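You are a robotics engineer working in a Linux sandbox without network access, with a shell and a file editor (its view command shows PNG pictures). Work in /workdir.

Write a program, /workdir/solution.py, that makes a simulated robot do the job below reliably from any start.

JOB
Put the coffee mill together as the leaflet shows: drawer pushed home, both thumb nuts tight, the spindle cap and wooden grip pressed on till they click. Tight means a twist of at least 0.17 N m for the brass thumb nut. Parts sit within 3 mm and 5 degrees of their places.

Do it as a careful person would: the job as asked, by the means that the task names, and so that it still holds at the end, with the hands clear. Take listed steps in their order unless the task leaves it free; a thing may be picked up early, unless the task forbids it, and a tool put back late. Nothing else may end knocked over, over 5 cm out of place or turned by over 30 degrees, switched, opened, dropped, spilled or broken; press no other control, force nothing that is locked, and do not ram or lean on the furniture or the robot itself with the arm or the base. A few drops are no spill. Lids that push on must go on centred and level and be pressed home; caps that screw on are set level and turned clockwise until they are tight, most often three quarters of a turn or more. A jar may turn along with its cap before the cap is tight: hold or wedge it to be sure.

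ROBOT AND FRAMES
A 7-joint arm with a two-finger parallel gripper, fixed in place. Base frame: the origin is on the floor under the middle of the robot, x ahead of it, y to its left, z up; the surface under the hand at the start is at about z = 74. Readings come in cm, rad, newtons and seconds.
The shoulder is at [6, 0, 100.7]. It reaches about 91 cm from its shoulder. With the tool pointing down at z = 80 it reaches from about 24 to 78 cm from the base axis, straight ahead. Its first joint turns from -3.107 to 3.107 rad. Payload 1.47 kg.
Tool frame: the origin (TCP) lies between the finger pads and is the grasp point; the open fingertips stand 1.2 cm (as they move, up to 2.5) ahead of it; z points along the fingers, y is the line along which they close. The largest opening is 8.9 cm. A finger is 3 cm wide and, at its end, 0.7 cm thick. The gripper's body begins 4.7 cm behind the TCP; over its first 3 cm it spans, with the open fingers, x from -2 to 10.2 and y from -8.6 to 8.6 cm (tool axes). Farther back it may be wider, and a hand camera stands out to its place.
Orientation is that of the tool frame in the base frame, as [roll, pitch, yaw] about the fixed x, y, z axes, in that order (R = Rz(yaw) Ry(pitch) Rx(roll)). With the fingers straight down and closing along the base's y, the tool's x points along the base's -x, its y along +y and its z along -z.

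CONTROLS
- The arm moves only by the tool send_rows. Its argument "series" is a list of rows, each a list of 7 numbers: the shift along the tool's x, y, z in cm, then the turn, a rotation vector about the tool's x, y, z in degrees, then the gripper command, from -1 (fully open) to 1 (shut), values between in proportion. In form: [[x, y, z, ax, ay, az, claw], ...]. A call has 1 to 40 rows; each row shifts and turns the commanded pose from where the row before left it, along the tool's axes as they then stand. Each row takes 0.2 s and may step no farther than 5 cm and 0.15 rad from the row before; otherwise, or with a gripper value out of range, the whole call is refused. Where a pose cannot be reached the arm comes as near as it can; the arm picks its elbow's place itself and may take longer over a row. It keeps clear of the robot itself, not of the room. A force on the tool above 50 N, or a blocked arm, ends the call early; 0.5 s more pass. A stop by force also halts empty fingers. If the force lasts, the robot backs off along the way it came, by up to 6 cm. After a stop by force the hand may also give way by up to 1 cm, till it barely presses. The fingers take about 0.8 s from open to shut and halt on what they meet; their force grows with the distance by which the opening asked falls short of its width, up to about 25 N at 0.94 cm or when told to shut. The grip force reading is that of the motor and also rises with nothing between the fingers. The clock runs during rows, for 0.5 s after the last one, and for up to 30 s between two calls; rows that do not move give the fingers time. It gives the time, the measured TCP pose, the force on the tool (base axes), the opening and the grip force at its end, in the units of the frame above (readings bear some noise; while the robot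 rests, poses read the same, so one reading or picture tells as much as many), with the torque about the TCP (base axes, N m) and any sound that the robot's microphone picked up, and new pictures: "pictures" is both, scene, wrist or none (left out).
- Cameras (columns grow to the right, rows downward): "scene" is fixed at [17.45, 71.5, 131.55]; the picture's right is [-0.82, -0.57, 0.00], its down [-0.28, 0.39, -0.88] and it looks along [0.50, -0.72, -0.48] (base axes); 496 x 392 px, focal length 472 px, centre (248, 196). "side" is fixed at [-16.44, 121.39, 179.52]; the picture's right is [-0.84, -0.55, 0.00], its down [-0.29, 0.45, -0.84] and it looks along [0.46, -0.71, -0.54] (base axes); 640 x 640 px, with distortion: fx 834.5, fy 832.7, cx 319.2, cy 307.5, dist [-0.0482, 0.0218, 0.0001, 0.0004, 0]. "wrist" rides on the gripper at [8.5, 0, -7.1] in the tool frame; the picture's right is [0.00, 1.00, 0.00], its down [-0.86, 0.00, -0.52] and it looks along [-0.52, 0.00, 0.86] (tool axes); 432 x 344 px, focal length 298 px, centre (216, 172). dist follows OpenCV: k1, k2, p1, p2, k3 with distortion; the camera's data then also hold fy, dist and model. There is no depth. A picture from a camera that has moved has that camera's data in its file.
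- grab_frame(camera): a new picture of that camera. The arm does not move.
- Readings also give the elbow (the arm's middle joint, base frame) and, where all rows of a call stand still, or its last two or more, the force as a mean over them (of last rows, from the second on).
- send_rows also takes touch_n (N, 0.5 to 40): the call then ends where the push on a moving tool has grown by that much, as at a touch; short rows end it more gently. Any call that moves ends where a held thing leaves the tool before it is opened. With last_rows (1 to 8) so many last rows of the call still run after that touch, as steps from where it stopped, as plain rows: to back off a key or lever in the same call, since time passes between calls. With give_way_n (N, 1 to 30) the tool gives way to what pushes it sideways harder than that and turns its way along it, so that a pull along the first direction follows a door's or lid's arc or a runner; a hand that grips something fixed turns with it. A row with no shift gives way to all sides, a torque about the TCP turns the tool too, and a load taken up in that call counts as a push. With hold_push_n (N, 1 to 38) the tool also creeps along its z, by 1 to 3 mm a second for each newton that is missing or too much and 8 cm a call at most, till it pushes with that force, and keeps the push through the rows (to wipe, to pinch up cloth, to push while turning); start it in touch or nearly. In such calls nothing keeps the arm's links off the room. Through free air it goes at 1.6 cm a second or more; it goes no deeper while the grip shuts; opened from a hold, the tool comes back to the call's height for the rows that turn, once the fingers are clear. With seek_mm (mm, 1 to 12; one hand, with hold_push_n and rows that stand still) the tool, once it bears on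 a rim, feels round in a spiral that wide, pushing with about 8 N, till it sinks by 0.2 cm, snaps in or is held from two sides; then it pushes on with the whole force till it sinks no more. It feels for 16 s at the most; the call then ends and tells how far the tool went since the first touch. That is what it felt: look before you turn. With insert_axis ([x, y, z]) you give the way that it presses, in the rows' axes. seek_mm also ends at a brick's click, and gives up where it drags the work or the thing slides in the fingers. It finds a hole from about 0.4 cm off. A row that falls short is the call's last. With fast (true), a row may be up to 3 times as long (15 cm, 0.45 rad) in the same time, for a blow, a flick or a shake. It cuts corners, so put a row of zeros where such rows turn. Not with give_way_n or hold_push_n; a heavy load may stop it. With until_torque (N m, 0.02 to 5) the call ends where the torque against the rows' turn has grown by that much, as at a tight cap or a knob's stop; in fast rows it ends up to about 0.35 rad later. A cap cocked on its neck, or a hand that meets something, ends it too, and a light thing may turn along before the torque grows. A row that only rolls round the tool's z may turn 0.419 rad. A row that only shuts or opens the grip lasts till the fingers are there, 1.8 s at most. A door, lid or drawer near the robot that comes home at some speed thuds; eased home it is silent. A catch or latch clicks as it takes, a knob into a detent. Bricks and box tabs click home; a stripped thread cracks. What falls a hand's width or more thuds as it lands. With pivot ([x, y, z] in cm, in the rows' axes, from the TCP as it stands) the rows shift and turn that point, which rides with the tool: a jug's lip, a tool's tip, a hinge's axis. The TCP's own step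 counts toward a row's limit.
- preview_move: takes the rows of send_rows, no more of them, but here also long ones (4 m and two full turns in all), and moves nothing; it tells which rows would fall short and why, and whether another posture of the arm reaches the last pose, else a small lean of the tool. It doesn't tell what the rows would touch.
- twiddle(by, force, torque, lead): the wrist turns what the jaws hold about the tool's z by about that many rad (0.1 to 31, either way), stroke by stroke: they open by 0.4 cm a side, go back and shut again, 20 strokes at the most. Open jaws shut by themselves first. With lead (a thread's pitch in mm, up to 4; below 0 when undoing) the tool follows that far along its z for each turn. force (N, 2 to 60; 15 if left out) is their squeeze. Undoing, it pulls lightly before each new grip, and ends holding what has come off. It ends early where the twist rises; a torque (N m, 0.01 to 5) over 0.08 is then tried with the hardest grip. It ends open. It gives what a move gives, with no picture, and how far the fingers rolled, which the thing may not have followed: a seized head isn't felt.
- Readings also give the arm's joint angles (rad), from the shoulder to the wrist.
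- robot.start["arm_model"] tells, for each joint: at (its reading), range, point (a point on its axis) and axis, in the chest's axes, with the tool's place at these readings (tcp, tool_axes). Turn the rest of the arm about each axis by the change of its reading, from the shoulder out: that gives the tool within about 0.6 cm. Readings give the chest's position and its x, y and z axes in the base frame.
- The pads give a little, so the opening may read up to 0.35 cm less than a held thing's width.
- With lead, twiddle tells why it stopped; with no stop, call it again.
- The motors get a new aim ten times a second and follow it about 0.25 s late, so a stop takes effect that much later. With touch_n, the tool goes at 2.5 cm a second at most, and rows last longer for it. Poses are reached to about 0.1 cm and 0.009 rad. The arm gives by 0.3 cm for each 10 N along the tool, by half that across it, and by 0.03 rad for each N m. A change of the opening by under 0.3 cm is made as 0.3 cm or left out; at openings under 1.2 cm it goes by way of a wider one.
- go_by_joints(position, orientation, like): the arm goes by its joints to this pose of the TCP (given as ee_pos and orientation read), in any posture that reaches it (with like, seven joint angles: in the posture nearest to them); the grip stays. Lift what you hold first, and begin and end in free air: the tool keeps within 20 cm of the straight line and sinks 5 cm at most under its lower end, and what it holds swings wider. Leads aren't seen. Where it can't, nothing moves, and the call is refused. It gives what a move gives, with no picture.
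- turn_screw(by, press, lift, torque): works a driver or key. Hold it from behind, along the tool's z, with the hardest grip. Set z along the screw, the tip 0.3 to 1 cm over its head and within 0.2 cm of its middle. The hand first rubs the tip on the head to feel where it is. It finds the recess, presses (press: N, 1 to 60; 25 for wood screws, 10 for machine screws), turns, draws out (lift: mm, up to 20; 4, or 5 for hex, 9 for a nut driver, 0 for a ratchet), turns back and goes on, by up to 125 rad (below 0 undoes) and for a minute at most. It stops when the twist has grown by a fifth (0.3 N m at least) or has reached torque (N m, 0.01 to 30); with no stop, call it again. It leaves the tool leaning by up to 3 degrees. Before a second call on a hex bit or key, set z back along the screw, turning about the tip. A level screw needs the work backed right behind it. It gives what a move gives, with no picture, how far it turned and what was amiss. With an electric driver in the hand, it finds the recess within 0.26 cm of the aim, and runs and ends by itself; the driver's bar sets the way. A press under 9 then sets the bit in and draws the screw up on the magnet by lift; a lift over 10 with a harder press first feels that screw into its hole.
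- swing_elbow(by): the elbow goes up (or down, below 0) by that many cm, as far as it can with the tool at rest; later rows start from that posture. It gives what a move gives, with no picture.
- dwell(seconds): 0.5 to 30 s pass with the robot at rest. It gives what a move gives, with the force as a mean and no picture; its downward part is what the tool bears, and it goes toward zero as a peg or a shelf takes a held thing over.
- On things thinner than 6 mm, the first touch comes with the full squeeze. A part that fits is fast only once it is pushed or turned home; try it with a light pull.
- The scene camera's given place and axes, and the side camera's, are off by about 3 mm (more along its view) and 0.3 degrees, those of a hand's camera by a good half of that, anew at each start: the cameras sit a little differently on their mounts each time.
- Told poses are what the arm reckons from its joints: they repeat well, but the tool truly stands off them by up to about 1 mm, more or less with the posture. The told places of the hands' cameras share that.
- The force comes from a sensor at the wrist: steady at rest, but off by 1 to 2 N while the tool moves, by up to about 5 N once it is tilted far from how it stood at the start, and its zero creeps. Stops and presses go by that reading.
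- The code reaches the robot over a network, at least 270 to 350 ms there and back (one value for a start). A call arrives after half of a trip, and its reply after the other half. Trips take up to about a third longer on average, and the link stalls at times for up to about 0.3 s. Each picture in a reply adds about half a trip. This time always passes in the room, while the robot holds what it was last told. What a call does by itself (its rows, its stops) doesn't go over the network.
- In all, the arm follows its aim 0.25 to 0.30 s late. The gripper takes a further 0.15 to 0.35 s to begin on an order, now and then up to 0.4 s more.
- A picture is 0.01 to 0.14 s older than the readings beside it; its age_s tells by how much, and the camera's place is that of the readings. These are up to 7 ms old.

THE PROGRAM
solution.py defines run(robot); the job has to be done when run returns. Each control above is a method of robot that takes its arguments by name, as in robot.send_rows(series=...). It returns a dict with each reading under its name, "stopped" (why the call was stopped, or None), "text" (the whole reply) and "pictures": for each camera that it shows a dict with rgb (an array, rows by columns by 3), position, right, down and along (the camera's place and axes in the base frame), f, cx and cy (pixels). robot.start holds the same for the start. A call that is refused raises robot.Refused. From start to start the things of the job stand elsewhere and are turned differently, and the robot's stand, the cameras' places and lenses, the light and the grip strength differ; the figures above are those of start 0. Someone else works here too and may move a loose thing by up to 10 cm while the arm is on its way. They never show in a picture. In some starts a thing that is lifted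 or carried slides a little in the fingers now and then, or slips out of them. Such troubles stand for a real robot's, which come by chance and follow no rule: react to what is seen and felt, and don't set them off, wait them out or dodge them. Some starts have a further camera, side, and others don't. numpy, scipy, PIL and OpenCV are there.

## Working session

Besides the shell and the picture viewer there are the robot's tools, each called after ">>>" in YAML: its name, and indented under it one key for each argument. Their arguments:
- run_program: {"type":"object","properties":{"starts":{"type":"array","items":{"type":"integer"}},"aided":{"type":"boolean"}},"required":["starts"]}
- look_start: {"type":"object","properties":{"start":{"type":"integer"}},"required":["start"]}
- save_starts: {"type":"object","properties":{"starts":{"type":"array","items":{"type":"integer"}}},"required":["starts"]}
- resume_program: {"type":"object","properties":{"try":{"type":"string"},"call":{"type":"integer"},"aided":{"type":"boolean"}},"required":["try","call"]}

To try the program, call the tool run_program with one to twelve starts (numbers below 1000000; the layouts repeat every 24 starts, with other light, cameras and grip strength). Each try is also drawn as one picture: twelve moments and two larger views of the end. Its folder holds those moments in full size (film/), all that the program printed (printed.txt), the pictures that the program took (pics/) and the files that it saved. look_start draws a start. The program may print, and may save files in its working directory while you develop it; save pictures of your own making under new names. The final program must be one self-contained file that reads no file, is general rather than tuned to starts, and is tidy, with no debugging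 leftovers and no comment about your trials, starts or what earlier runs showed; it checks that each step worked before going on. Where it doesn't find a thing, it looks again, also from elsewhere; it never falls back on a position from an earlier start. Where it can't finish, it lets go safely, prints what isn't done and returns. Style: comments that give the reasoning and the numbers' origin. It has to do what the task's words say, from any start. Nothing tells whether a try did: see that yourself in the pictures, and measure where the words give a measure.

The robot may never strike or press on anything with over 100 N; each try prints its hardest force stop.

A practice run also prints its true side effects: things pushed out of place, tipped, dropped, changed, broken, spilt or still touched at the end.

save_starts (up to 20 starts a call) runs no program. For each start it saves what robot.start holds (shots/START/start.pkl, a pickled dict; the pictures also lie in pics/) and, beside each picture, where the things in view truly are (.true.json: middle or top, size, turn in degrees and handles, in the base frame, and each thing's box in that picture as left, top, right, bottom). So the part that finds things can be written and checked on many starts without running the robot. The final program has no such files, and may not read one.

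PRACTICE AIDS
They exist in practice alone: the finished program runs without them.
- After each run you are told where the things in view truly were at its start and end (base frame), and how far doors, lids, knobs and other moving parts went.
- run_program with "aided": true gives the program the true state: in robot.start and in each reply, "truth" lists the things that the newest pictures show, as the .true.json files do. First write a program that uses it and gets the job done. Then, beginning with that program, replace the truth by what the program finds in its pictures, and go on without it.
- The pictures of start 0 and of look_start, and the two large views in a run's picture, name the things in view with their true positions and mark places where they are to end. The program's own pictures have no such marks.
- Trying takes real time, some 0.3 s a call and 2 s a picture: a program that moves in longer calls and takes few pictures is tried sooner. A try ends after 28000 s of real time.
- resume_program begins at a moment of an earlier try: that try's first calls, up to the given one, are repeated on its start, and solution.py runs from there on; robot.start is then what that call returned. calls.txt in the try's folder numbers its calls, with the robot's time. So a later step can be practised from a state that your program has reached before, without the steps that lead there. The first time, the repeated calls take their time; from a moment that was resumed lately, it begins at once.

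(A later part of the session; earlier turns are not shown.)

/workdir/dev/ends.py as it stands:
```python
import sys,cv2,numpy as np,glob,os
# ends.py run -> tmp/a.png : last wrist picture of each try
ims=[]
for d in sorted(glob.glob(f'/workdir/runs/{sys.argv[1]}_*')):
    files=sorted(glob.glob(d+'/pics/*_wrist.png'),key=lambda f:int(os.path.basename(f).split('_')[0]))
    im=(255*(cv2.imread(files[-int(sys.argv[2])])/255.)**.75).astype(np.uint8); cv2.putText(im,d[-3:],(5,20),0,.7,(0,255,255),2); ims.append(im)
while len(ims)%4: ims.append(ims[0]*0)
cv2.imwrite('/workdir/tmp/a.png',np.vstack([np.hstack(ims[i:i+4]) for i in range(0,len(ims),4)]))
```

```bash
cd /workdir; grep -v '#D$' src/h_scout.py
```

```text
# ---------------------------------------------------------------- knowing where things are

class Scout:
    """Moves the hand among the things on the table, and keeps track of where they are."""

    def __init__(self, robot):
        self.robot, self.arm = robot, Arm(robot)
        self.lens = Lens(robot.start["pictures"]["wrist"], self.arm.pose)
        self.parts, self.boards, self.others, self.mill = new_parts(), [], [], Thing(MILL)
        self.held = self.grasp = self.hold = None   # the part in the fingers, their grasp, its pose in the tool's frame
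        self.gauged = True                          # whether the last picture bore that pose out
        self.first_survey = []
        self.barred = []                            # hand poses in which a grasp has failed

    def things(self, *but):
        return [thing for thing in (*self.boards, self.mill, *self.others, *self.parts)
                if thing.pose is not None and thing is not self.held and thing not in but]

    def planner(self, *but):
        return Planner(self.arm, self.things(*but), self.barred)

    def look(self):
        return View(self.robot.grab_frame(camera="wrist")["pictures"]["wrist"], self.lens, self.arm.opening)

    def feel(self):
        """Note where the held part now is, and make sure that it is still between the pads."""
        if self.held is None:
            return
        part = self.held
        part.pose = self.arm.pose @ self.hold
        if "left the tool" in self.arm.stopped:
            self.arm.grip(0)    # the fingers close in on it again if it only slid
        if self.arm.opening < 0.25:
            self.held = None
            part.lose()
            raise Trouble(f"the {part.name} slipped out of the fingers")

    def move(self, *goals, **options):
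        """Glide, and go on after a stop that only came from a hitch in the grip.  True if nothing was met."""
        for _ in range(4):
            arrived = self.arm.glide(*goals, **options)
            hitch = "left the tool" in self.arm.stopped
            self.feel()
            if not hitch or len(goals) > 1:
                break
        return arrived

    def travel(self, goal):
        """Go to a pose by a way that is clear of all known things."""
        for _ in range(4):
            balls = hand_balls(round(self.arm.opening, 1))
            if self.held:
                balls = np.r_[balls, dots(carry(self.hold, self.held.shape.skin))]
            route = self.planner().route(goal, balls)
            if route is None:
                raise Trouble("there is no clear way for the hand")
            if all(self.arm.jump(joints) for joints in route):
                return self.feel()
            why = self.arm.stopped
            self.feel()
            if "left the tool" not in why:
                break
        raise Trouble(f"the arm was stopped on its way: {why}")

    def aimed(self, attitudes, eyes):
        """Tool poses with these attitudes that bring the camera to these points."""
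        tools = np.array(attitudes)
        tools[..., :3, 3] = eyes - tools[..., :3, :3] @ self.lens.mount[:3, 3]
        return tools

    def survey(self):
        """Pictures of the whole table from three arcs round the shoulder.  The camera stays 34 cm
        above it, where a picture spans 50 cm, and the fingertips 20 cm, above all that stands there."""
        start = raised(self.arm.pose, max(0, 110 - self.arm.pose[2, 3]) * Z)
        if self.mill.pose is None:      # the elbow may start out low and to one side
            with suppress(Trouble):
                self.arm.jump(self.arm.solve(start)[0][0], swing=np.inf)
        views, sense = [], -1 if self.arm.pose[1, 3] > 0 else 1
        for radius, pitch, span, count in ((44, 22, 54, 5), (60, 28, 54, 8), (76, 45, 49, 8)):
            for bearing in sense * np.linspace(-span, span, count):
                eye = self.arm.shoulder * [1, 1, 0] + radius * turn(Z, bearing)[:3, 0] + 108 * Z
                self.travel(self.aimed(hand_down(bearing, pitch), eye))
                if self.arm.opening < WIDEST - 0.2:
                    self.arm.grip(WIDEST)
                views.append(self.look())
            sense = -sense
        return views

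    def look_at(self, thing, count=2, distance=None, views=()):
        """Add to some pictures of a thing till there are so many, from directions well apart.
        At the usual distance the thing fills the picture's middle, just beyond the fingertips."""
        views, distance = list(views), distance or 15 + 0.7 * thing.shape.size
        points = carry(thing.pose, thing.shape.core[:16])
        attitudes = np.array([hand_down(yaw, pitch) for yaw in range(0, 360, 20) for pitch in (-12, 0, 15, 30, 45)] * 4)
        sights, farther = (attitudes @ self.lens.mount)[:, :3, 2], np.repeat([0, 3, 7, 13], len(attitudes) // 4)
        eyes = thing.middle - (distance + farther[:, None]) * sights
        tools, planner = self.aimed(attitudes, eyes), self.planner()
        costs = 0.15 * planner.awkwardness(tools) + farther / 3
        free = np.isfinite(costs) & (clearance(posed(tools, hand_balls(WIDEST)), planner.things, limit=2.1) > 2)
        eyes, sights, tools, costs = eyes[free], sights[free], tools[free], costs[free]
        if not len(tools):
            raise Trouble("the camera can't get near enough")
        joints = self.arm.solve(tools)[0]
        costs += planner.stretching(tools[:, None])
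        checked = np.zeros(len(tools), bool)
        while len(views) < count:
            effort = 0.6 * np.abs(joints - self.arm.joints).max(1)
            for view in views:
                effort += 8 * np.maximum(0, 1 - angle_between(sights, thing.middle - view.camera[:3, 3]) / 50)
            while not checked[best := np.argmin(costs + effort)]:
                checked[best] = True
                costs[best] += 6 * hidden(points, eyes[best], self.things(thing)).mean()
            if not np.isfinite(costs[best]):
                raise Trouble("the camera can't get near enough")
            self.travel(tools[best])
            if self.arm.opening < WIDEST - 0.2:
                self.arm.grip(WIDEST)
            views.append(self.look())
        return views

    def take_stock(self):
        """Find all that is on the table, and learn the camera's errors on the way."""
        self.parts, self.boards, self.others, self.mill = new_parts(), [], [], Thing(MILL)
        views = self.first_survey = self.survey()
        learn_table_tint(self.lens, views)
        self.boards, self.mill = find_boards(views), find_mill(views)
        calibrate(self.lens, views, [*self.boards, self.mill], [self.mill])
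        self.others = [find_leaflet(views, self.boards[1])]
        self.others += find_clutter(views, [self.mill, *self.others])
        find_parts(self.parts, views, self.things(), [board.middle for board in self.boards])
        close = self.look_at(self.mill, 5, 23)
        face_front(self.mill, close)
        calibrate(self.lens, views + close, [*self.boards, self.mill], self.things(*self.boards))
        face_front(self.mill, close)
        for part in self.parts:         # wood on the bare table, say, is hard to tell from afar
            if part.pose is None:
                self.inspect(part, self.search_table(part, views))

    def place_mill(self, pose):
        """What is on the mill goes along with it."""
        for part in self.parts:
            if part.seat is not None:
                part.pose = pose @ inverse(self.mill.pose) @ part.pose
        self.mill.pose = pose

    def refit_mill(self, views, doubt=0.3, reaches=(4, 2.5, 2, 1.5), guess=None):
        mill = Thing(MILL, self.mill.pose if guess is None else guess)
        worth = fit(mill, views, self.things(self.mill) + [self.held] * bool(self.held),
                    (doubt, doubt, 0.001, 0.001, 0.001, 10 * doubt), reaches=reaches)
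        if worth > FAIR:
            self.place_mill(mill.pose)
        return worth > FAIR

    def search_mill(self, views, reach, swing):
        """Look for the mill within some distance and angle of where it was."""
        offsets = lattice(reach, 0.3)
        _, guess = max((best_shift(MILL, self.mill.pose @ turn(Z, yaw), views, offsets)
                        for yaw in range(-swing, swing + 1, 2)), key=first)
        return self.refit_mill(views, 1.0, (8, 5, 3, 2), guess)

    def check_mill(self):
        """Make sure of where the mill stands; it may have been pushed, or moved by someone."""
        if not self.refit_mill(self.look_at(self.mill, 2, 26), 1.0, (8, 5, 3, 2)):
            self.search_mill(self.look_at(self.mill, 3, 36), 12, 44)
            if not self.refit_mill(self.look_at(self.mill, 2, 26), 1.0, (8, 5, 3, 2)):
                raise Trouble("the mill is not where it was")

    def confirm(self, part, views):
        """Fit a loose part afresh in close pictures, and give the score.
        From afar, a small one that lies may pass for upright."""
        others, guess = self.things(part), Thing(part.shape, part.pose)
        fit(guess, views, others, (1, 1, 0.5, 15, 15, 15), reaches=(8, 5, 3, 2, 1.5))
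        found = [(belief(part, guess.pose, views, others), guess.pose)]
        if found[0][0] < (0.8 if part.shape.size < 2.5 else SURE):
            place = np.array([*part.middle[:2], carry(part.pose, part.shape.skin)[:, 2].min() + 0.9])
            found += [locate(part, views, others, [place], upright, 4) for upright in (True, False)]
        worth, part.pose = max(found, key=first)
        if part.shape in (NUT, BUSH):
            part.pose = way_up(part, views, others)
            worth = max(worth, belief(part, part.pose, views, others))
        part.settle()
        # Far out, all pictures are from one side and tell the distance badly; but no part lies under the table's top.
        sight = views[0].camera[:3, 3] - part.middle
        sunk = TABLE - 0.1 - carry(part.pose, part.shape.skin)[:, 2].min()
        part.pose = raised(part.pose, max(0, sunk) * sight / sight[2])
        return worth - 0.12 * np.sqrt(sum(length(part.middle - phantom) < 1.5 for phantom in part.phantoms))

    def suspects(self, part, views, places):
        """The few poses at these places that the pictures speak for at all, the likeliest first."""
        others, found = self.things(part), []
        for place in places:
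            if clear := [view for view in views if not hidden(place[None] + 0.3 * Z, view.camera[:3, 3], others)[0]]:
                found.append(max((locate(part, clear, others, [place], upright, 3) for upright in (True, False)),
                                 key=first))
        poses = []
        for worth, pose in sorted(found, key=first)[::-1]:
            if worth > 0.3 and all(length(carry(pose - other, part.shape.middle)) > 1 for other in poses):
                poses.append(pose)
        return poses[:3]

    def search_near(self, part):
        views = self.look_at(Thing(CAP, shift(*part.last[:2], TABLE + 1)), 4, 32)
        return self.suspects(part, views, seeds(part, views, self.things(), TABLE + 1.5, [part.last], 8))

    def search_on_mill(self, part):
        """A part may lie on the mill at any height, also under the hopper's
        overhang, so it is sought from all round wherever a small ball would rest."""
        spots = self.mill.pose[:3, 3] + lattice(9, 1.2 + 0.8 * part.shape.size)
        columns = spots[:, None] + np.arange(21, 0, -0.4)[:, None] * Z
        free = clearance(dots(columns.reshape(-1, 3))[:, None], self.things(), limit=0.6).reshape(len(spots), -1) > 0.5
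        spots = columns[:, :-1][free[:, :-1] & ~free[:, 1:]] + 0.2 * Z
        return self.suspects(part, self.look_at(Thing(CAP, self.mill.pose @ shift(z=11)), 6, 22), spots)

    def search_table(self, part, views=None):
        """A wooden part gets lost in the table's grain, but that is the same as in the first survey."""
        homes, places = [thing.middle for thing in (*self.boards, self.mill)], []
        if views is None:
            views = self.survey()
            places = seeds(part, views, self.things(), TABLE + 1.5, homes, 20, self.first_survey)
        places += [place for place in seeds(part, views, self.things(), TABLE + 1.5, homes, 16)
                   if all(length(place - other) > 1.5 for other in places)]
        return self.suspects(part, views, places)

    def inspect(self, part, poses):
        """Look closely at poses till one is clearly the part's, and else take the best.  On the mill, whose
        edges can pass for a part's, that takes a higher score.  Gives the pictures that show it there, or None."""
        best = FAIR - 0.03 * min(part.misses, 3), None, None
        for pose in poses:
            try:
                part.pose = pose
                worth = self.confirm(part, views := self.look_at(part))
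                best = max(best, (worth, part.pose, views), key=first)
            except TROUBLES as trouble:
                print(f"No close look for the {part.name}:", trouble)
            part.pose = None
            if best[0] > SURE or best[0] > CLEAR and length((best[1] - self.mill.pose)[:2, 3]) > 9:
                break
        part.pose = best[1]
        return best[2]

    def find(self, part):
        """Get close pictures of a loose part.  If it isn't where it was, look ever farther round for it."""
        if part.pose is not None:
            part.last = part.middle
            if views := self.inspect(part, [part.pose]):
                return views
        searches = [self.search_table, self.search_on_mill]
        if part.last is not None:
            searches = [self.search_near] + searches
            if length((part.last - self.mill.middle)[:2]) < 14:
                searches = searches[-1:] + searches[:-1]

        def leads():
            for search in searches:
                try:
                    yield from search(part)
                except TROUBLES as trouble:
                    print(f"A search for the {part.name} was given up:", trouble)

        if views := self.inspect(part, leads()):
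            return views
        part.misses += 1        # the next search is less strict
        raise Trouble(f"the {part.name} is nowhere to be seen")

    def review(self, thing):
        """Something unforeseen is near a thing.  Someone may have put a part there from up to
        10 cm away, so make sure of each loose one that a look from afar doesn't show in its place."""
        views = self.look_at(Thing(CAP, shift(*thing.middle)), 3, 34)
        for part in self.parts:
            loose = part is not thing and part.pose is not None and part.seat is None
            if loose and length(part.middle - thing.middle) < 15 + part.shape.size + thing.shape.size:
                guess = Thing(part.shape, part.pose)
                if fit(guess, views, self.things(part), (0.2, 0.2, 0.2, 1, 1, 1), reaches=(3, 2, 1.5)) < FAIR:
                    self.find(part)
```

>>> run_program:
  starts: [323,324,325,326,327,328,329,330,331,332,333,334]

```text
start 323: the program ran to its end; ended at 2675 s after 1302 calls; force stops 0; side effects: none; picture: runs/056_start323/film.png
truly, at the start (base frame, cm): coffee mill middle [72.9, -3.9, 81.9], turned 5.0 degrees; ring burr middle [75.7, 9.2, 76.1], turned 96.0 degrees; mill spindle middle [69.5, 10.5, 81.4], turned -90.0 degrees; coil spring middle [62.8, 38.7, 75.0], turned -161.0 degrees; spring collar middle [63.0, 14.5, 75.8], turned -90.0 degrees; bean hopper middle [78.3, 27.8, 76.9], turned 89.0 degrees; brass pillar middle [76.3, 16.9, 77.1], turned 161.0 degrees; hopper lid middle [75.1, -26.2, 75.9], turned -90.0 degrees; brass pillar middle [71.5, 15.5, 77.1], turned 82.0 degrees; hopper lid middle [65.6, -26.0, 75.9], turned -74.0 degrees; iron bridge middle [51.0, 21.0, 76.0], turned -90.0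 degrees; bearing bush middle [47.2, 32.2, 75.0], turned -68.0 degrees; setting wheel middle [56.5, 13.0, 75.8], turned -90.0 degrees; fibre washer middle [52.0, -24.0, 75.7], turned -90.0 degrees; crank handle middle [58.5, -26.0, 76.4], turned -90.0 degrees; mill drawer middle [63.2, -38.7, 77.2], turned -89.0 degrees
truly, at the end (base frame, cm): coffee mill middle [55.8, -6.3, 81.9], turned -88.0 degrees; ring burr middle [56.0, -6.3, 83.1], turned 26.0 degrees; mill spindle middle [56.0, -6.3, 86.7], turned -87.0 degrees; coil spring middle [55.9, -6.2, 85.4], turned 101.0 degrees; spring collar middle [56.0, -6.3, 86.8], turned -131.0 degrees; bean hopper middle [55.9, -6.4, 85.5], turned 78.0 degrees; brass pillar middle [56.3, -13.1, 85.3], turned 39.0 degrees; hopper lid middle [52.8, -6.5, 88.4], turned 91.0 degrees; brass pillar middle [55.9, 0.6, 85.3], turned 45.0 degrees; hopper lid middle [59.3, -6.3, 88.4], turned -89.0 degrees; iron bridge middle [56.0, -6.2, 88.1], turned 91.0 degrees; bearing bush middle [56.0, -6.3, 88.5], turned -144.0 degrees; setting wheel middle [56.0, -6.3, 89.7], turned -101.0 degrees; fibre washer middle [56.0, -6.3, 90.3], turned -77.0 degrees; crank handle middle [56.2, -10.4, 91.9], turned -87.0 degrees; mill drawer middle [53.7, -6.3, 77.6], turned -88.0 degrees
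Trying again: the fingers closed to 1.9 cm on the grip, not to 4.0
Trying again: the fingers can't get at the grip
Trying again: the fingers can't get at the grip
Trying again: the fingers can't get at the grip
Trying again: the fingers can't get at the grip
Trying again: the fingers can't get at the grip
Trying again: the fingers can't get at the grip
Trying again: the fingers can't get at the grip
Trying again: the fingers can't get at the grip
Trying again: the fingers can't get at the grip
Trying again: the fingers can't get at the grip
Trying again: the fingers can't get at the grip
Trying again: the fingers can't get at the grip
Trying again: the fingers can't get at the grip
Trying again: the fingers can't get at the grip
Trying again: the fingers can't get at the grip
Trying again: the fingers can't get at the grip
Trying again: the fingers can't get at the grip
Trying again: the fingers can't get at the grip
Trying again: the fingers can't get at the grip
Stopped: the grip did not get into its place.  Not done: grip

start 324: the program ran to its end; ended at 2034 s after 1033 calls; force stops 0; side effects: none; picture: runs/056_start324/film.png
truly, at the start (base frame, cm): coffee mill middle [58.6, -15.0, 81.9], turned -77.0 degrees; ring burr middle [81.5, 11.5, 75.3], turned -7.0 degrees; mill spindle middle [69.5, 0.5, 81.4], turned -90.0 degrees; coil spring middle [71.4, 11.0, 75.8], turned -165.0 degrees; spring collar middle [63.0, 4.5, 75.8], turned -90.0 degrees; bean hopper middle [78.3, 27.6, 76.1], turned 23.0 degrees; brass pillar middle [68.4, 16.1, 77.1], turned -50.0 degrees; hopper lid middle [73.8, -32.3, 75.9], turned 90.0 degrees; brass pillar middle [63.6, 27.8, 76.3], turned -13.0 degrees; hopper lid middle [67.3, -36.2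, 75.9], turned -90.0 degrees; iron bridge middle [51.0, 11.0, 76.0], turned -90.0 degrees; bearing bush middle [59.4, 12.4, 75.5], turned 16.0 degrees; setting wheel middle [56.5, 3.0, 75.8], turned -90.0 degrees; fibre washer middle [52.0, -34.0, 75.7], turned -90.0 degrees; crank handle middle [59.5, -36.9, 76.4], turned 129.0 degrees; mill drawer middle [60.7, -50.9, 77.2], turned 4.0 degrees
truly, at the end (base frame, cm): coffee mill middle [55.5, -16.0, 81.9], turned -86.0 degrees; ring burr middle [55.7, -16.0, 83.1], turned -14.0 degrees; mill spindle middle [55.7, -15.9, 86.7], turned -86.0 degrees; coil spring middle [55.8, -16.0, 85.4], turned -107.0 degrees; spring collar middle [55.8, -15.9, 86.8], turned -83.0 degrees; bean hopper middle [55.6, -15.9, 85.5], turned 8.0 degrees; brass pillar middle [55.2, -9.2, 85.3], turned -94.0 degrees; hopper lid middle [52.4, -16.2, 88.4], turned 94.0 degrees; brass pillar middle [56.1, -22.7, 85.3], turned -7.0 degrees; hopper lid middle [59.0, -15.6, 88.4], turned -86.0 degrees; iron bridge middle [55.7, -15.9, 88.1], turned 94.0 degrees; bearing bush middle [55.7, -15.9, 88.5], turned -8.0 degrees; setting wheel middle [55.7, -15.9, 89.7], turned -115.0 degrees; fibre washer middle [55.7, -15.9, 90.3], turned -69.0 degrees; crank handle middle [56.0, -20.0, 91.9], turned -86.0 degrees; mill drawer middle [53.4, -16.1, 77.6], turned -86.0 degrees
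Trying again: the pillar slipped out of the fingers
The mill is put together.

start 325: the program ran to its end; ended at 1741 s after 943 calls; force stops 0; side effects: none; picture: runs/056_start325/film.png
truly, at the start (base frame, cm): coffee mill middle [68.6, -6.4, 81.9], turned -93.0 degrees; ring burr middle [73.3, 16.7, 76.1], turned 145.0 degrees; mill spindle middle [69.5, 10.5, 81.4], turned -90.0 degrees; coil spring middle [61.9, 26.2, 75.8], turned 45.0 degrees; spring collar middle [63.0, 14.5, 75.8], turned -90.0 degrees; bean hopper middle [72.3, 27.8, 76.9], turned -90.0 degrees; brass pillar middle [70.6, 38.7, 76.3], turned 28.0 degrees; hopper lid middle [75.1, -26.2, 75.9], turned -90.0 degrees; brass pillar middle [73.3, 6.6, 76.3], turned 100.0 degrees; hopper lid middle [67.3, -26.2, 75.9], turned -90.0 degrees; iron bridge middle [51.0, 21.0, 76.0], turned -90.0 degrees; bearing bush middle [57.0, 20.0, 75.5], turned -90.0 degrees; setting wheel middle [56.5, 13.0, 75.8], turned -90.0 degrees; fibre washer middle [52.0, -24.0, 75.7], turned -90.0 degrees; crank handle middle [58.5, -26.0, 76.4], turned -90.0 degrees; mill drawer middle [70.6, -39.4, 77.2], turned 85.0 degrees
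truly, at the end (base frame, cm): coffee mill middle [55.6, -5.9, 81.9], turned -90.0 degrees; ring burr middle [55.8, -6.0, 83.1], turned 97.0 degrees; mill spindle middle [55.9, -5.9, 86.7], turned -91.0 degrees; coil spring middle [56.0, -5.9, 85.4], turned 68.0 degrees; spring collar middle [55.9, -5.9, 86.8], turned -143.0 degrees; bean hopper middle [55.8, -6.0, 85.5], turned -100.0 degrees; brass pillar middle [55.8, -12.7, 85.3], turned -157.0 degrees; hopper lid middle [52.5, -6.1, 88.4], turned 90.0 degrees; brass pillar middle [55.9, 0.9, 85.3], turned 123.0 degrees; hopper lid middle [59.2, -6.0, 88.4], turned -90.0 degrees; iron bridge middle [55.8, -5.8, 88.1], turned 90.0 degrees; bearing bush middle [55.9, -5.8, 88.5], turned -125.0 degrees; setting wheel middle [55.9, -5.8, 89.7], turned -137.0 degrees; fibre washer middle [55.9, -5.8, 90.3], turned -68.0 degrees; crank handle middle [55.8, -10.0, 91.9], turned -91.0 degrees; mill drawer middle [53.5, -5.9, 77.6], turned -90.0 degrees
The mill is put together.

start 326: the program ran to its end; ended at 1834 s after 990 calls; force stops 0; side effects: none; picture: runs/056_start326/film.png
truly, at the start (base frame, cm): coffee mill middle [63.3, -15.0, 81.9], turned 176.0 degrees; ring burr middle [73.1, 9.0, 76.1], turned 149.0 degrees; mill spindle middle [69.5, 0.5, 81.4], turned -90.0 degrees; coil spring middle [82.0, 6.7, 75.0], turned -165.0 degrees; spring collar middle [63.0, 4.5, 75.8], turned -90.0 degrees; bean hopper middle [77.0, 25.1, 76.7], turned -151.0 degrees; brass pillar middle [65.7, 11.3, 77.1], turned -56.0 degrees; hopper lid middle [75.1, -36.2, 75.9], turned -90.0 degrees; brass pillar middle [73.1, 2.1, 77.1], turned 25.0 degrees; hopper lid middle [67.3,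 -36.2, 75.9], turned -90.0 degrees; iron bridge middle [51.0, 11.0, 76.0], turned -90.0 degrees; bearing bush middle [52.4, 30.0, 74.7], turned 175.0 degrees; setting wheel middle [56.5, 3.0, 75.8], turned -90.0 degrees; fibre washer middle [52.0, -34.0, 75.7], turned -90.0 degrees; crank handle middle [58.8, -33.8, 76.4], turned -104.0 degrees; mill drawer middle [68.3, -58.2, 77.0], turned 13.0 degrees
truly, at the end (base frame, cm): coffee mill middle [55.6, -16.2, 81.9], turned -98.0 degrees; ring burr middle [55.8, -16.2, 83.1], turned 109.0 degrees; mill spindle middle [55.8, -16.2, 86.7], turned -98.0 degrees; coil spring middle [55.6, -16.2, 85.4], turned -179.0 degrees; spring collar middle [55.7, -16.2, 86.8], turned -101.0 degrees; bean hopper middle [55.7, -16.1, 85.5], turned -168.0 degrees; brass pillar middle [54.8, -22.9, 85.3], turned -109.0 degrees; hopper lid middle [52.5, -15.7, 88.4], turned 83.0 degrees; brass pillar middle [56.7, -9.5, 85.3], turned -25.0 degrees; hopper lid middle [59.0, -16.6, 88.4], turned -97.0 degrees; iron bridge middle [55.7, -16.1, 88.1], turned 83.0 degrees; bearing bush middle [55.8, -16.1, 88.5], turned 116.0 degrees; setting wheel middle [55.8, -16.1, 89.7], turned -116.0 degrees; fibre washer middle [55.8, -16.1, 90.3], turned -42.0 degrees; crank handle middle [55.2, -20.2, 91.9], turned -98.0 degrees; mill drawer middle [53.4, -15.9, 77.6], turned -98.0 degrees
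Trying again: the nut slipped out of the fingers
The mill is put together.

start 327: the program ran to its end; ended at 1796 s after 942 calls; force stops 0; side effects: none; picture: runs/056_start327/film.png
truly, at the start (base frame, cm): coffee mill middle [70.1, 3.0, 81.9], turned -98.0 degrees; ring burr middle [84.7, 26.7, 75.9], turned -130.0 degrees; mill spindle middle [74.5, 20.5, 81.4], turned -90.0 degrees; coil spring middle [73.3, 31.7, 75.8], turned 71.0 degrees; spring collar middle [68.0, 24.5, 75.8], turned -90.0 degrees; bean hopper middle [78.9, 43.0, 76.9], turned -153.0 degrees; brass pillar middle [73.9, 15.1, 76.3], turned -161.0 degrees; hopper lid middle [80.1, -16.2, 75.9], turned -90.0 degrees; brass pillar middle [73.0, 25.8, 77.1], turned 161.0 degrees; hopper lid middle [72.3, -16.2, 75.9], turned -90.0 degrees; iron bridge middle [56.0, 31.0, 76.0], turned -90.0 degrees; bearing bush middle [53.4, 42.4, 75.5], turned 43.0 degrees; setting wheel middle [61.5, 23.0, 75.8], turned -90.0 degrees; fibre washer middle [57.0, -14.0, 75.7], turned -90.0 degrees; crank handle middle [63.5, -16.0, 76.4], turned -90.0 degrees; mill drawer middle [68.4, -35.9, 77.2], turned -111.0 degrees
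truly, at the end (base frame, cm): coffee mill middle [55.6, 4.2, 81.9], turned -92.0 degrees; ring burr middle [55.7, 4.1, 83.1], turned 51.0 degrees; mill spindle middle [55.8, 4.2, 86.7], turned 147.0 degrees; coil spring middle [55.7, 4.1, 85.4], turned -166.0 degrees; spring collar middle [55.7, 4.2, 86.8], turned -74.0 degrees; bean hopper middle [55.7, 4.1, 85.5], turned 132.0 degrees; brass pillar middle [56.0, 11.0, 85.3], turned -145.0 degrees; hopper lid middle [52.5, 4.2, 88.4], turned 89.0 degrees; brass pillar middle [55.5, -2.6, 85.3], turned 22.0 degrees; hopper lid middle [59.1, 3.9, 88.4], turned -92.0 degrees; iron bridge middle [55.8, 4.2, 88.1], turned -92.0 degrees; bearing bush middle [55.8, 4.3, 88.5], turned 11.0 degrees; setting wheel middle [55.8, 4.3, 89.7], turned -106.0 degrees; fibre washer middle [55.8, 4.3, 90.3], turned -87.0 degrees; crank handle middle [55.5, 0.1, 91.9], turned -93.0 degrees; mill drawer middle [53.4, 4.2, 77.6], turned -92.0 degrees
The mill is put together.

start 328: the program ran to its end; ended at 3470 s after 1748 calls; force stops 0; side effects: none; picture: runs/056_start328/film.png
truly, at the start (base frame, cm): coffee mill middle [67.5, 4.0, 81.9], turned -90.0 degrees; ring burr middle [80.1, 34.0, 75.8], turned -5.0 degrees; mill spindle middle [69.5, 20.5, 81.4], turned -90.0 degrees; coil spring middle [69.7, 14.9, 75.0], turned -176.0 degrees; spring collar middle [63.0, 24.5, 75.8], turned -90.0 degrees; bean hopper middle [70.4, 37.7, 76.9], turned 90.0 degrees; brass pillar middle [66.2, 51.0, 76.3], turned -14.0 degrees; hopper lid middle [75.1, -16.2, 75.9], turned -90.0 degrees; brass pillar middle [71.1, 47.4, 76.3], turned 87.0 degrees; hopper lid middle [67.3, -16.2, 75.9], turned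 -90.0 degrees; iron bridge middle [51.0, 31.0, 76.0], turned -90.0 degrees; bearing bush middle [48.1, 49.5, 74.7], turned 179.0 degrees; setting wheel middle [56.5, 23.0, 75.8], turned -90.0 degrees; fibre washer middle [52.0, -14.0, 75.7], turned -90.0 degrees; crank handle middle [59.4, -13.0, 76.4], turned -54.0 degrees; mill drawer middle [66.2, -33.5, 77.2], turned -41.0 degrees
truly, at the end (base frame, cm): coffee mill middle [55.7, 4.1, 81.9], turned -90.0 degrees; ring burr middle [55.9, 4.1, 83.1], turned -8.0 degrees; mill spindle middle [55.9, 4.1, 86.7], turned -90.0 degrees; spring collar middle [55.9, 4.1, 86.8], turned -63.0 degrees; bean hopper middle [55.8, 4.2, 85.5], turned 45.0 degrees; brass pillar middle [56.0, -2.7, 85.3], turned 102.0 degrees; hopper lid middle [52.6, 4.1, 88.4], turned 91.0 degrees; brass pillar middle [55.9, 10.8, 85.3], turned -99.0 degrees; hopper lid middle [59.2, 4.3, 88.4], turned -89.0 degrees; iron bridge middle [55.9, 4.2, 88.1], turned -89.0 degrees; bearing bush middle [55.9, 4.2, 88.5], turned 124.0 degrees; setting wheel middle [55.9, 4.2, 89.7], turned 93.0 degrees; fibre washer middle [55.9, 4.2, 90.3], turned -72.0 degrees; crank handle middle [55.9, 0.0, 91.9], turned -90.0 degrees; mill drawer middle [53.6, 4.2, 77.6], turned -90.0 degrees; brass thumb nut middle [55.9, 10.9, 89.2], turned -16.0 degrees
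Trying again: the wheel does not go into its place
Trying again: the wheel does not go into its place
Trying again: the wheel does not go into its place
Trying again: the wheel does not go into its place
Trying again: the wheel slipped out of the fingers
Trying again: the wheel is not to be seen in its place
The mill is put together.

start 329: the program ran to its end; ended at 1940 s after 1030 calls; force stops 0; side effects: none; picture: runs/056_start329/film.png
truly, at the start (base frame, cm): coffee mill middle [67.3, -17.4, 81.9], turned 89.0 degrees; ring burr middle [68.6, 8.1, 76.1], turned 71.0 degrees; mill spindle middle [69.5, 0.5, 81.4], turned -90.0 degrees; coil spring middle [65.1, -3.5, 75.0], turned -156.0 degrees; spring collar middle [63.0, 4.5, 75.8], turned -90.0 degrees; bean hopper middle [78.2, 20.8, 76.9], turned 114.0 degrees; brass pillar middle [61.7, 17.2, 77.1], turned 164.0 degrees; hopper lid middle [75.1, -36.2, 75.9], turned -90.0 degrees; brass pillar middle [65.3, 29.7, 76.3], turned 25.0 degrees; hopper lid middle [67.3, -36.2, 75.9], turned -90.0 degrees; iron bridge middle [51.0, 11.0, 76.0], turned -90.0 degrees; bearing bush middle [54.1, 28.8, 74.7], turned -151.0 degrees; setting wheel middle [56.5, 3.0, 75.8], turned -90.0 degrees; fibre washer middle [52.0, -34.0, 75.7], turned -90.0 degrees; crank handle middle [61.8, -33.9, 76.4], turned 95.0 degrees; mill drawer middle [68.6, -52.9, 77.2], turned 96.0 degrees
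truly, at the end (base frame, cm): coffee mill middle [55.9, -16.3, 81.9], turned -85.0 degrees; ring burr middle [56.0, -16.4, 83.1], turned 4.0 degrees; mill spindle middle [56.0, -16.3, 86.7], turned -145.0 degrees; spring collar middle [56.0, -16.3, 86.8], turned -143.0 degrees; bean hopper middle [56.0, -16.4, 85.5], turned 85.0 degrees; brass pillar middle [55.5, -9.6, 85.3], turned 112.0 degrees; hopper lid middle [52.7, -16.8, 88.4], turned 95.0 degrees; brass pillar middle [56.6, -23.2, 85.3], turned -33.0 degrees; hopper lid middle [59.3, -16.1, 88.4], turned -85.0 degrees; iron bridge middle [56.0, -16.2, 88.1], turned 95.0 degrees; bearing bush middle [56.0, -16.3, 88.5], turned 146.0 degrees; setting wheel middle [56.0, -16.3, 89.7], turned -113.0 degrees; fibre washer middle [56.0, -16.3, 90.3], turned -65.0 degrees; crank handle middle [56.4, -20.4, 91.9], turned -85.0 degrees; mill drawer middle [53.7, -16.4, 77.6], turned -85.0 degrees; brass thumb nut middle [56.6, -23.1, 89.2], turned 152.0 degrees
Trying again: the fingers did not get into the mill's well
The mill is put together.

start 330: the program ran to its end; ended at 1850 s after 985 calls; force stops 0; side effects: none; picture: runs/056_start330/film.png
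truly, at the start (base frame, cm): coffee mill middle [65.0, -15.0, 81.9], turned -159.0 degrees; ring burr middle [75.9, 7.7, 76.1], turned -162.0 degrees; mill spindle middle [69.5, 0.5, 81.4], turned -90.0 degrees; coil spring middle [62.6, -0.5, 75.8], turned -107.0 degrees; spring collar middle [63.0, 4.5, 75.8], turned -90.0 degrees; bean hopper middle [76.5, 22.7, 76.9], turned 48.0 degrees; brass pillar middle [65.2, 33.5, 76.3], turned 110.0 degrees; hopper lid middle [75.1, -36.2, 75.9], turned -90.0 degrees; brass pillar middle [64.4, 28.4, 76.3], turned -98.0 degrees; hopper lid middle [67.3, -36.2, 75.9], turned -90.0 degrees; iron bridge middle [51.0, 11.0, 76.0], turned -90.0 degrees; bearing bush middle [56.3, 30.8, 74.7], turned 162.0 degrees; setting wheel middle [56.5, 3.0, 75.8], turned -90.0 degrees; fibre washer middle [52.0, -34.0, 75.7], turned -90.0 degrees; crank handle middle [59.9, -36.0, 76.4], turned -99.0 degrees; mill drawer middle [70.5, -50.2, 77.2], turned -90.0 degrees
truly, at the end (base frame, cm): coffee mill middle [55.6, -16.2, 81.9], turned -94.0 degrees; ring burr middle [55.8, -16.1, 83.1], turned -160.0 degrees; mill spindle middle [55.9, -16.2, 86.7], turned -95.0 degrees; coil spring middle [55.8, -16.2, 85.4], turned -118.0 degrees; spring collar middle [55.8, -16.2, 86.8], turned -96.0 degrees; bean hopper middle [55.8, -16.1, 85.5], turned -45.0 degrees; brass pillar middle [55.3, -23.0, 85.3], turned 43.0 degrees; hopper lid middle [52.5, -15.8, 88.4], turned 86.0 degrees; brass pillar middle [56.2, -9.4, 85.3], turned -174.0 degrees; hopper lid middle [59.1, -16.3, 88.4], turned -94.0 degrees; iron bridge middle [55.8, -16.1, 88.1], turned 86.0 degrees; bearing bush middle [55.9, -16.2, 88.5], turned 103.0 degrees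; setting wheel middle [55.9, -16.2, 89.7], turned -113.0 degrees; fibre washer middle [55.9, -16.2, 90.3], turned -74.0 degrees; crank handle middle [55.5, -20.3, 91.9], turned -95.0 degrees; mill drawer middle [53.5, -16.1, 77.6], turned -94.0 degrees
Trying again: the fingers closed to 0.0 cm on the bush, not to 2.4
The mill is put together.

start 331: the program ran to its end; ended at 1689 s after 884 calls; force stops 0; side effects: none; picture: runs/056_start331/film.png
truly, at the start (base frame, cm): coffee mill middle [59.6, 4.1, 81.9], turned -93.0 degrees; ring burr middle [75.9, 14.1, 75.3], turned 127.0 degrees; mill spindle middle [69.5, 20.5, 81.4], turned -90.0 degrees; coil spring middle [62.3, 43.0, 75.8], turned 91.0 degrees; spring collar middle [63.0, 24.5, 75.8], turned -90.0 degrees; bean hopper middle [72.9, 42.4, 76.9], turned -80.0 degrees; brass pillar middle [66.6, 16.3, 76.3], turned 89.0 degrees; hopper lid middle [75.1, -16.2, 75.9], turned -90.0 degrees; brass pillar middle [62.3, 50.8, 76.3], turned 74.0 degrees; hopper lid middle [64.4, -13.2, 75.9], turned -82.0 degrees; iron bridge middle [51.0, 31.0, 76.0], turned -90.0 degrees; bearing bush middle [49.2, 42.6, 75.5], turned -78.0 degrees; setting wheel middle [56.5, 23.0, 75.8], turned -90.0 degrees; fibre washer middle [52.0, -14.0, 75.7], turned -90.0 degrees; crank handle middle [58.5, -16.0, 76.4], turned -90.0 degrees; mill drawer middle [69.8, -31.9, 77.2], turned -81.0 degrees
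truly, at the end (base frame, cm): coffee mill middle [55.6, 3.9, 81.9], turned -91.0 degrees; ring burr middle [55.7, 3.9, 83.1], turned 115.0 degrees; mill spindle middle [55.8, 3.9, 86.7], turned -92.0 degrees; coil spring middle [55.8, 4.0, 85.4], turned -14.0 degrees; spring collar middle [55.7, 4.0, 86.8], turned -106.0 degrees; bean hopper middle [55.7, 3.8, 85.5], turned -39.0 degrees; brass pillar middle [55.9, 10.6, 85.3], turned 103.0 degrees; hopper lid middle [52.5, 3.8, 88.4], turned 89.0 degrees; brass pillar middle [55.6, -2.9, 85.3], turned 36.0 degrees; hopper lid middle [59.1, 3.8, 88.4], turned -91.0 degrees; iron bridge middle [55.9, 4.0, 88.1], turned -91.0 degrees; bearing bush middle [55.8, 4.0, 88.5], turned -125.0 degrees; setting wheel middle [55.8, 4.0, 89.7], turned -112.0 degrees; fibre washer middle [55.8, 4.0, 90.3], turned -80.0 degrees; crank handle middle [55.6, -0.2, 91.9], turned -92.0 degrees; mill drawer middle [53.4, 4.0, 77.6], turned -91.0 degrees
The mill is put together.

start 332: the program ran to its end; ended at 1933 s after 996 calls; force stops 0; side effects: none; picture: runs/056_start332/film.png
truly, at the start (base frame, cm): coffee mill middle [65.4, 6.4, 81.9], turned -12.0 degrees; ring burr middle [77.5, 27.1, 76.1], turned 1.0 degrees; mill spindle middle [69.5, 20.5, 81.4], turned -90.0 degrees; coil spring middle [69.0, 35.2, 75.8], turned 67.0 degrees; spring collar middle [63.0, 24.5, 75.8], turned -90.0 degrees; bean hopper middle [77.3, 46.2, 76.6], turned 55.0 degrees; brass pillar middle [64.7, 44.3, 77.1], turned 27.0 degrees; hopper lid middle [74.3, -17.3, 75.9], turned -91.0 degrees; brass pillar middle [80.8, 32.6, 76.3], turned 123.0 degrees; hopper lid middle [66.5, -17.2, 75.9], turned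 -91.0 degrees; iron bridge middle [51.0, 31.0, 76.0], turned -90.0 degrees; bearing bush middle [53.8, 43.8, 75.5], turned 109.0 degrees; setting wheel middle [56.5, 23.0, 75.8], turned -90.0 degrees; fibre washer middle [51.2, -14.6, 75.7], turned -91.0 degrees; crank handle middle [58.4, -10.8, 76.1], turned 97.0 degrees; mill drawer middle [69.3, -31.2, 77.2], turned -91.0 degrees
truly, at the end (base frame, cm): coffee mill middle [55.8, 3.8, 81.9], turned -88.0 degrees; ring burr middle [56.0, 3.8, 83.1], turned 1.0 degrees; mill spindle middle [56.0, 3.8, 86.7], turned -88.0 degrees; coil spring middle [55.9, 3.8, 85.4], turned -39.0 degrees; spring collar middle [56.0, 3.9, 86.8], turned -84.0 degrees; bean hopper middle [56.0, 3.9, 85.5], turned 99.0 degrees; brass pillar middle [56.2, -3.0, 85.3], turned -131.0 degrees; hopper lid middle [52.7, 3.8, 88.4], turned 92.0 degrees; brass pillar middle [55.7, 10.6, 85.3], turned -36.0 degrees; hopper lid middle [59.3, 4.1, 88.4], turned -88.0 degrees; iron bridge middle [56.0, 3.9, 88.1], turned -88.0 degrees; bearing bush middle [56.0, 3.9, 88.5], turned 59.0 degrees; setting wheel middle [56.0, 3.9, 89.7], turned -123.0 degrees; fibre washer middle [56.0, 3.9, 90.3], turned -91.0 degrees; crank handle middle [56.1, -0.2, 91.9], turned -88.0 degrees; mill drawer middle [53.6, 3.7, 77.6], turned -88.0 degrees
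The mill is put together.

start 333: the program ran to its end; ended at 1720 s after 922 calls; force stops 0; side effects: none; picture: runs/056_start333/film.png
truly, at the start (base frame, cm): coffee mill middle [68.2, -4.2, 81.9], turned -88.0 degrees; ring burr middle [67.6, 43.5, 75.3], turned 142.0 degrees; mill spindle middle [69.5, 10.5, 81.4], turned -90.0 degrees; coil spring middle [69.2, 17.6, 75.8], turned -163.0 degrees; spring collar middle [63.0, 14.5, 75.8], turned -90.0 degrees; bean hopper middle [81.0, 32.4, 76.5], turned -87.0 degrees; brass pillar middle [77.0, 19.4, 77.1], turned -103.0 degrees; hopper lid middle [75.1, -26.2, 75.9], turned -90.0 degrees; brass pillar middle [74.2, 8.6, 77.1], turned 91.0 degrees; hopper lid middle [67.3, -26.2, 75.9], turned -90.0 degrees; iron bridge middle [51.0, 21.0, 76.0], turned -90.0 degrees; bearing bush middle [56.0, 31.6, 75.5], turned -93.0 degrees; setting wheel middle [56.5, 13.0, 75.8], turned -90.0 degrees; fibre washer middle [52.0, -24.0, 75.7], turned -90.0 degrees; crank handle middle [58.5, -26.0, 76.4], turned -90.0 degrees; mill drawer middle [70.0, -45.2, 77.2], turned -21.0 degrees
truly, at the end (base frame, cm): coffee mill middle [55.7, -6.0, 81.9], turned -89.0 degrees; ring burr middle [55.9, -5.9, 83.1], turned -16.0 degrees; mill spindle middle [55.9, -5.9, 86.6], turned -149.0 degrees; coil spring middle [55.8, -5.9, 85.4], turned -136.0 degrees; spring collar middle [55.8, -5.9, 86.8], turned -173.0 degrees; bean hopper middle [55.9, -5.8, 85.5], turned -92.0 degrees; brass pillar middle [56.1, -12.8, 85.3], turned 113.0 degrees; hopper lid middle [52.6, -5.7, 88.4], turned 91.0 degrees; brass pillar middle [55.8, 0.8, 85.3], turned 48.0 degrees; hopper lid middle [59.2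, -5.8, 88.4], turned -89.0 degrees; iron bridge middle [55.9, -5.8, 88.1], turned 91.0 degrees; bearing bush middle [55.9, -5.8, 88.5], turned -146.0 degrees; setting wheel middle [55.9, -5.8, 89.7], turned -125.0 degrees; fibre washer middle [55.9, -5.8, 90.3], turned -80.0 degrees; crank handle middle [55.9, -10.0, 91.9], turned -89.0 degrees; mill drawer middle [53.5, -6.0, 77.6], turned -89.0 degrees
The mill is put together.

start 334: the program ran to its end; ended at 1917 s after 1023 calls; force stops 0; side effects: none; picture: runs/056_start334/film.png
truly, at the start (base frame, cm): coffee mill middle [67.7, -6.3, 81.9], turned -92.0 degrees; ring burr middle [75.9, 10.8, 76.1], turned 129.0 degrees; mill spindle middle [69.5, 10.5, 81.4], turned -90.0 degrees; coil spring middle [65.6, 41.3, 75.0], turned -163.0 degrees; spring collar middle [63.0, 14.5, 75.8], turned -90.0 degrees; bean hopper middle [77.2, 29.1, 76.9], turned -135.0 degrees; brass pillar middle [66.0, 29.5, 77.1], turned 125.0 degrees; hopper lid middle [75.1, -26.2, 75.9], turned -90.0 degrees; brass pillar middle [68.5, 17.0, 77.1], turned -147.0 degrees; hopper lid middle [66.2, -27.4, 75.9], turned -129.0 degrees; iron bridge middle [51.0, 21.0, 76.0], turned -90.0 degrees; bearing bush middle [47.6, 35.4, 74.8], turned 98.0 degrees; setting wheel middle [56.5, 13.0, 75.8], turned -90.0 degrees; fibre washer middle [52.0, -24.0, 75.7], turned -90.0 degrees; crank handle middle [58.5, -26.0, 76.4], turned -90.0 degrees; mill drawer middle [61.9, -49.4, 77.0], turned -124.0 degrees
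truly, at the end (base frame, cm): coffee mill middle [56.8, -5.9, 81.9], turned -92.0 degrees; ring burr middle [56.9, -5.8, 83.1], turned 49.0 degrees; mill spindle middle [57.0, -5.8, 86.6], turned -93.0 degrees; coil spring middle [56.9, -5.9, 85.4], turned 65.0 degrees; spring collar middle [57.0, -5.9, 86.8], turned -52.0 degrees; bean hopper middle [56.8, -5.8, 85.5], turned 128.0 degrees; brass pillar middle [56.7, -12.6, 85.3], turned 46.0 degrees; hopper lid middle [53.6, -5.7, 88.4], turned 88.0 degrees; brass pillar middle [57.1, 0.9, 85.3], turned -135.0 degrees; hopper lid middle [60.2, -5.9, 88.4], turned -92.0 degrees; iron bridge middle [56.9, -5.8, 88.1], turned 88.0 degrees; bearing bush middle [57.0, -5.8, 88.5], turned -14.0 degrees; setting wheel middle [57.0, -5.8, 89.7], turned -120.0 degrees; fibre washer middle [57.0, -5.8, 90.3], turned -59.0 degrees; crank handle middle [56.8, -9.9, 91.9], turned -93.0 degrees; mill drawer middle [54.6, -5.9, 77.6], turned -92.0 degrees
Trying again: the fingers closed to 0.0 cm on the lid, not to 1.4
The mill is put together.
```

```bash
cd /workdir; cp -r src src_056; export OMP_NUM_THREADS=1 OPENBLAS_NUM_THREADS=1; python dev/ends.py 056 1; ls runs/056_start323 | head; tail -5 runs/056_start323/calls.txt | cut -c1-200; cat dev/pics.py
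```

```text
calls.txt
film
film.png
pics
printed.txt
solution.py
1298 2669.1 s go_by_joints
1299 2670.3 s go_by_joints
1300 2670.7 s grab_frame
1301 2673.3 s go_by_joints
1302 2674.5 s send_rows
import sys,cv2,numpy as np,glob,os
# pics.py cols scale run n1 n2 ... (call numbers of grab_frame) -> tmp/a.png
cols,scale,run=int(sys.argv[1]),float(sys.argv[2]),sys.argv[3]
files=sorted(glob.glob(f'/workdir/runs/{run}/pics/*_wrist.png'),key=lambda f:int(os.path.basename(f).split('_')[0]))[1:]
grabs=[l.split()[0] for l in open(f'/workdir/runs/{run}/calls.txt') if 'grab' in l]
ims=[]
for n in sys.argv[4:]:
    f=files[grabs.index(n)]
    im=cv2.resize((255*(cv2.imread(f)/255.)**.75).astype(np.uint8),None,fx=scale,fy=scale,interpolation=cv2.INTER_CUBIC); cv2.putText(im,n,(5,20),0,.7,(0,255,255),2); ims.append(im)
while len(ims)%cols: ims.append(ims[0]*0)
cv2.imwrite('/workdir/tmp/a.png',np.vstack([np.hstack(ims[i:i+cols]) for i in range(0,len(ims),cols)]))
```

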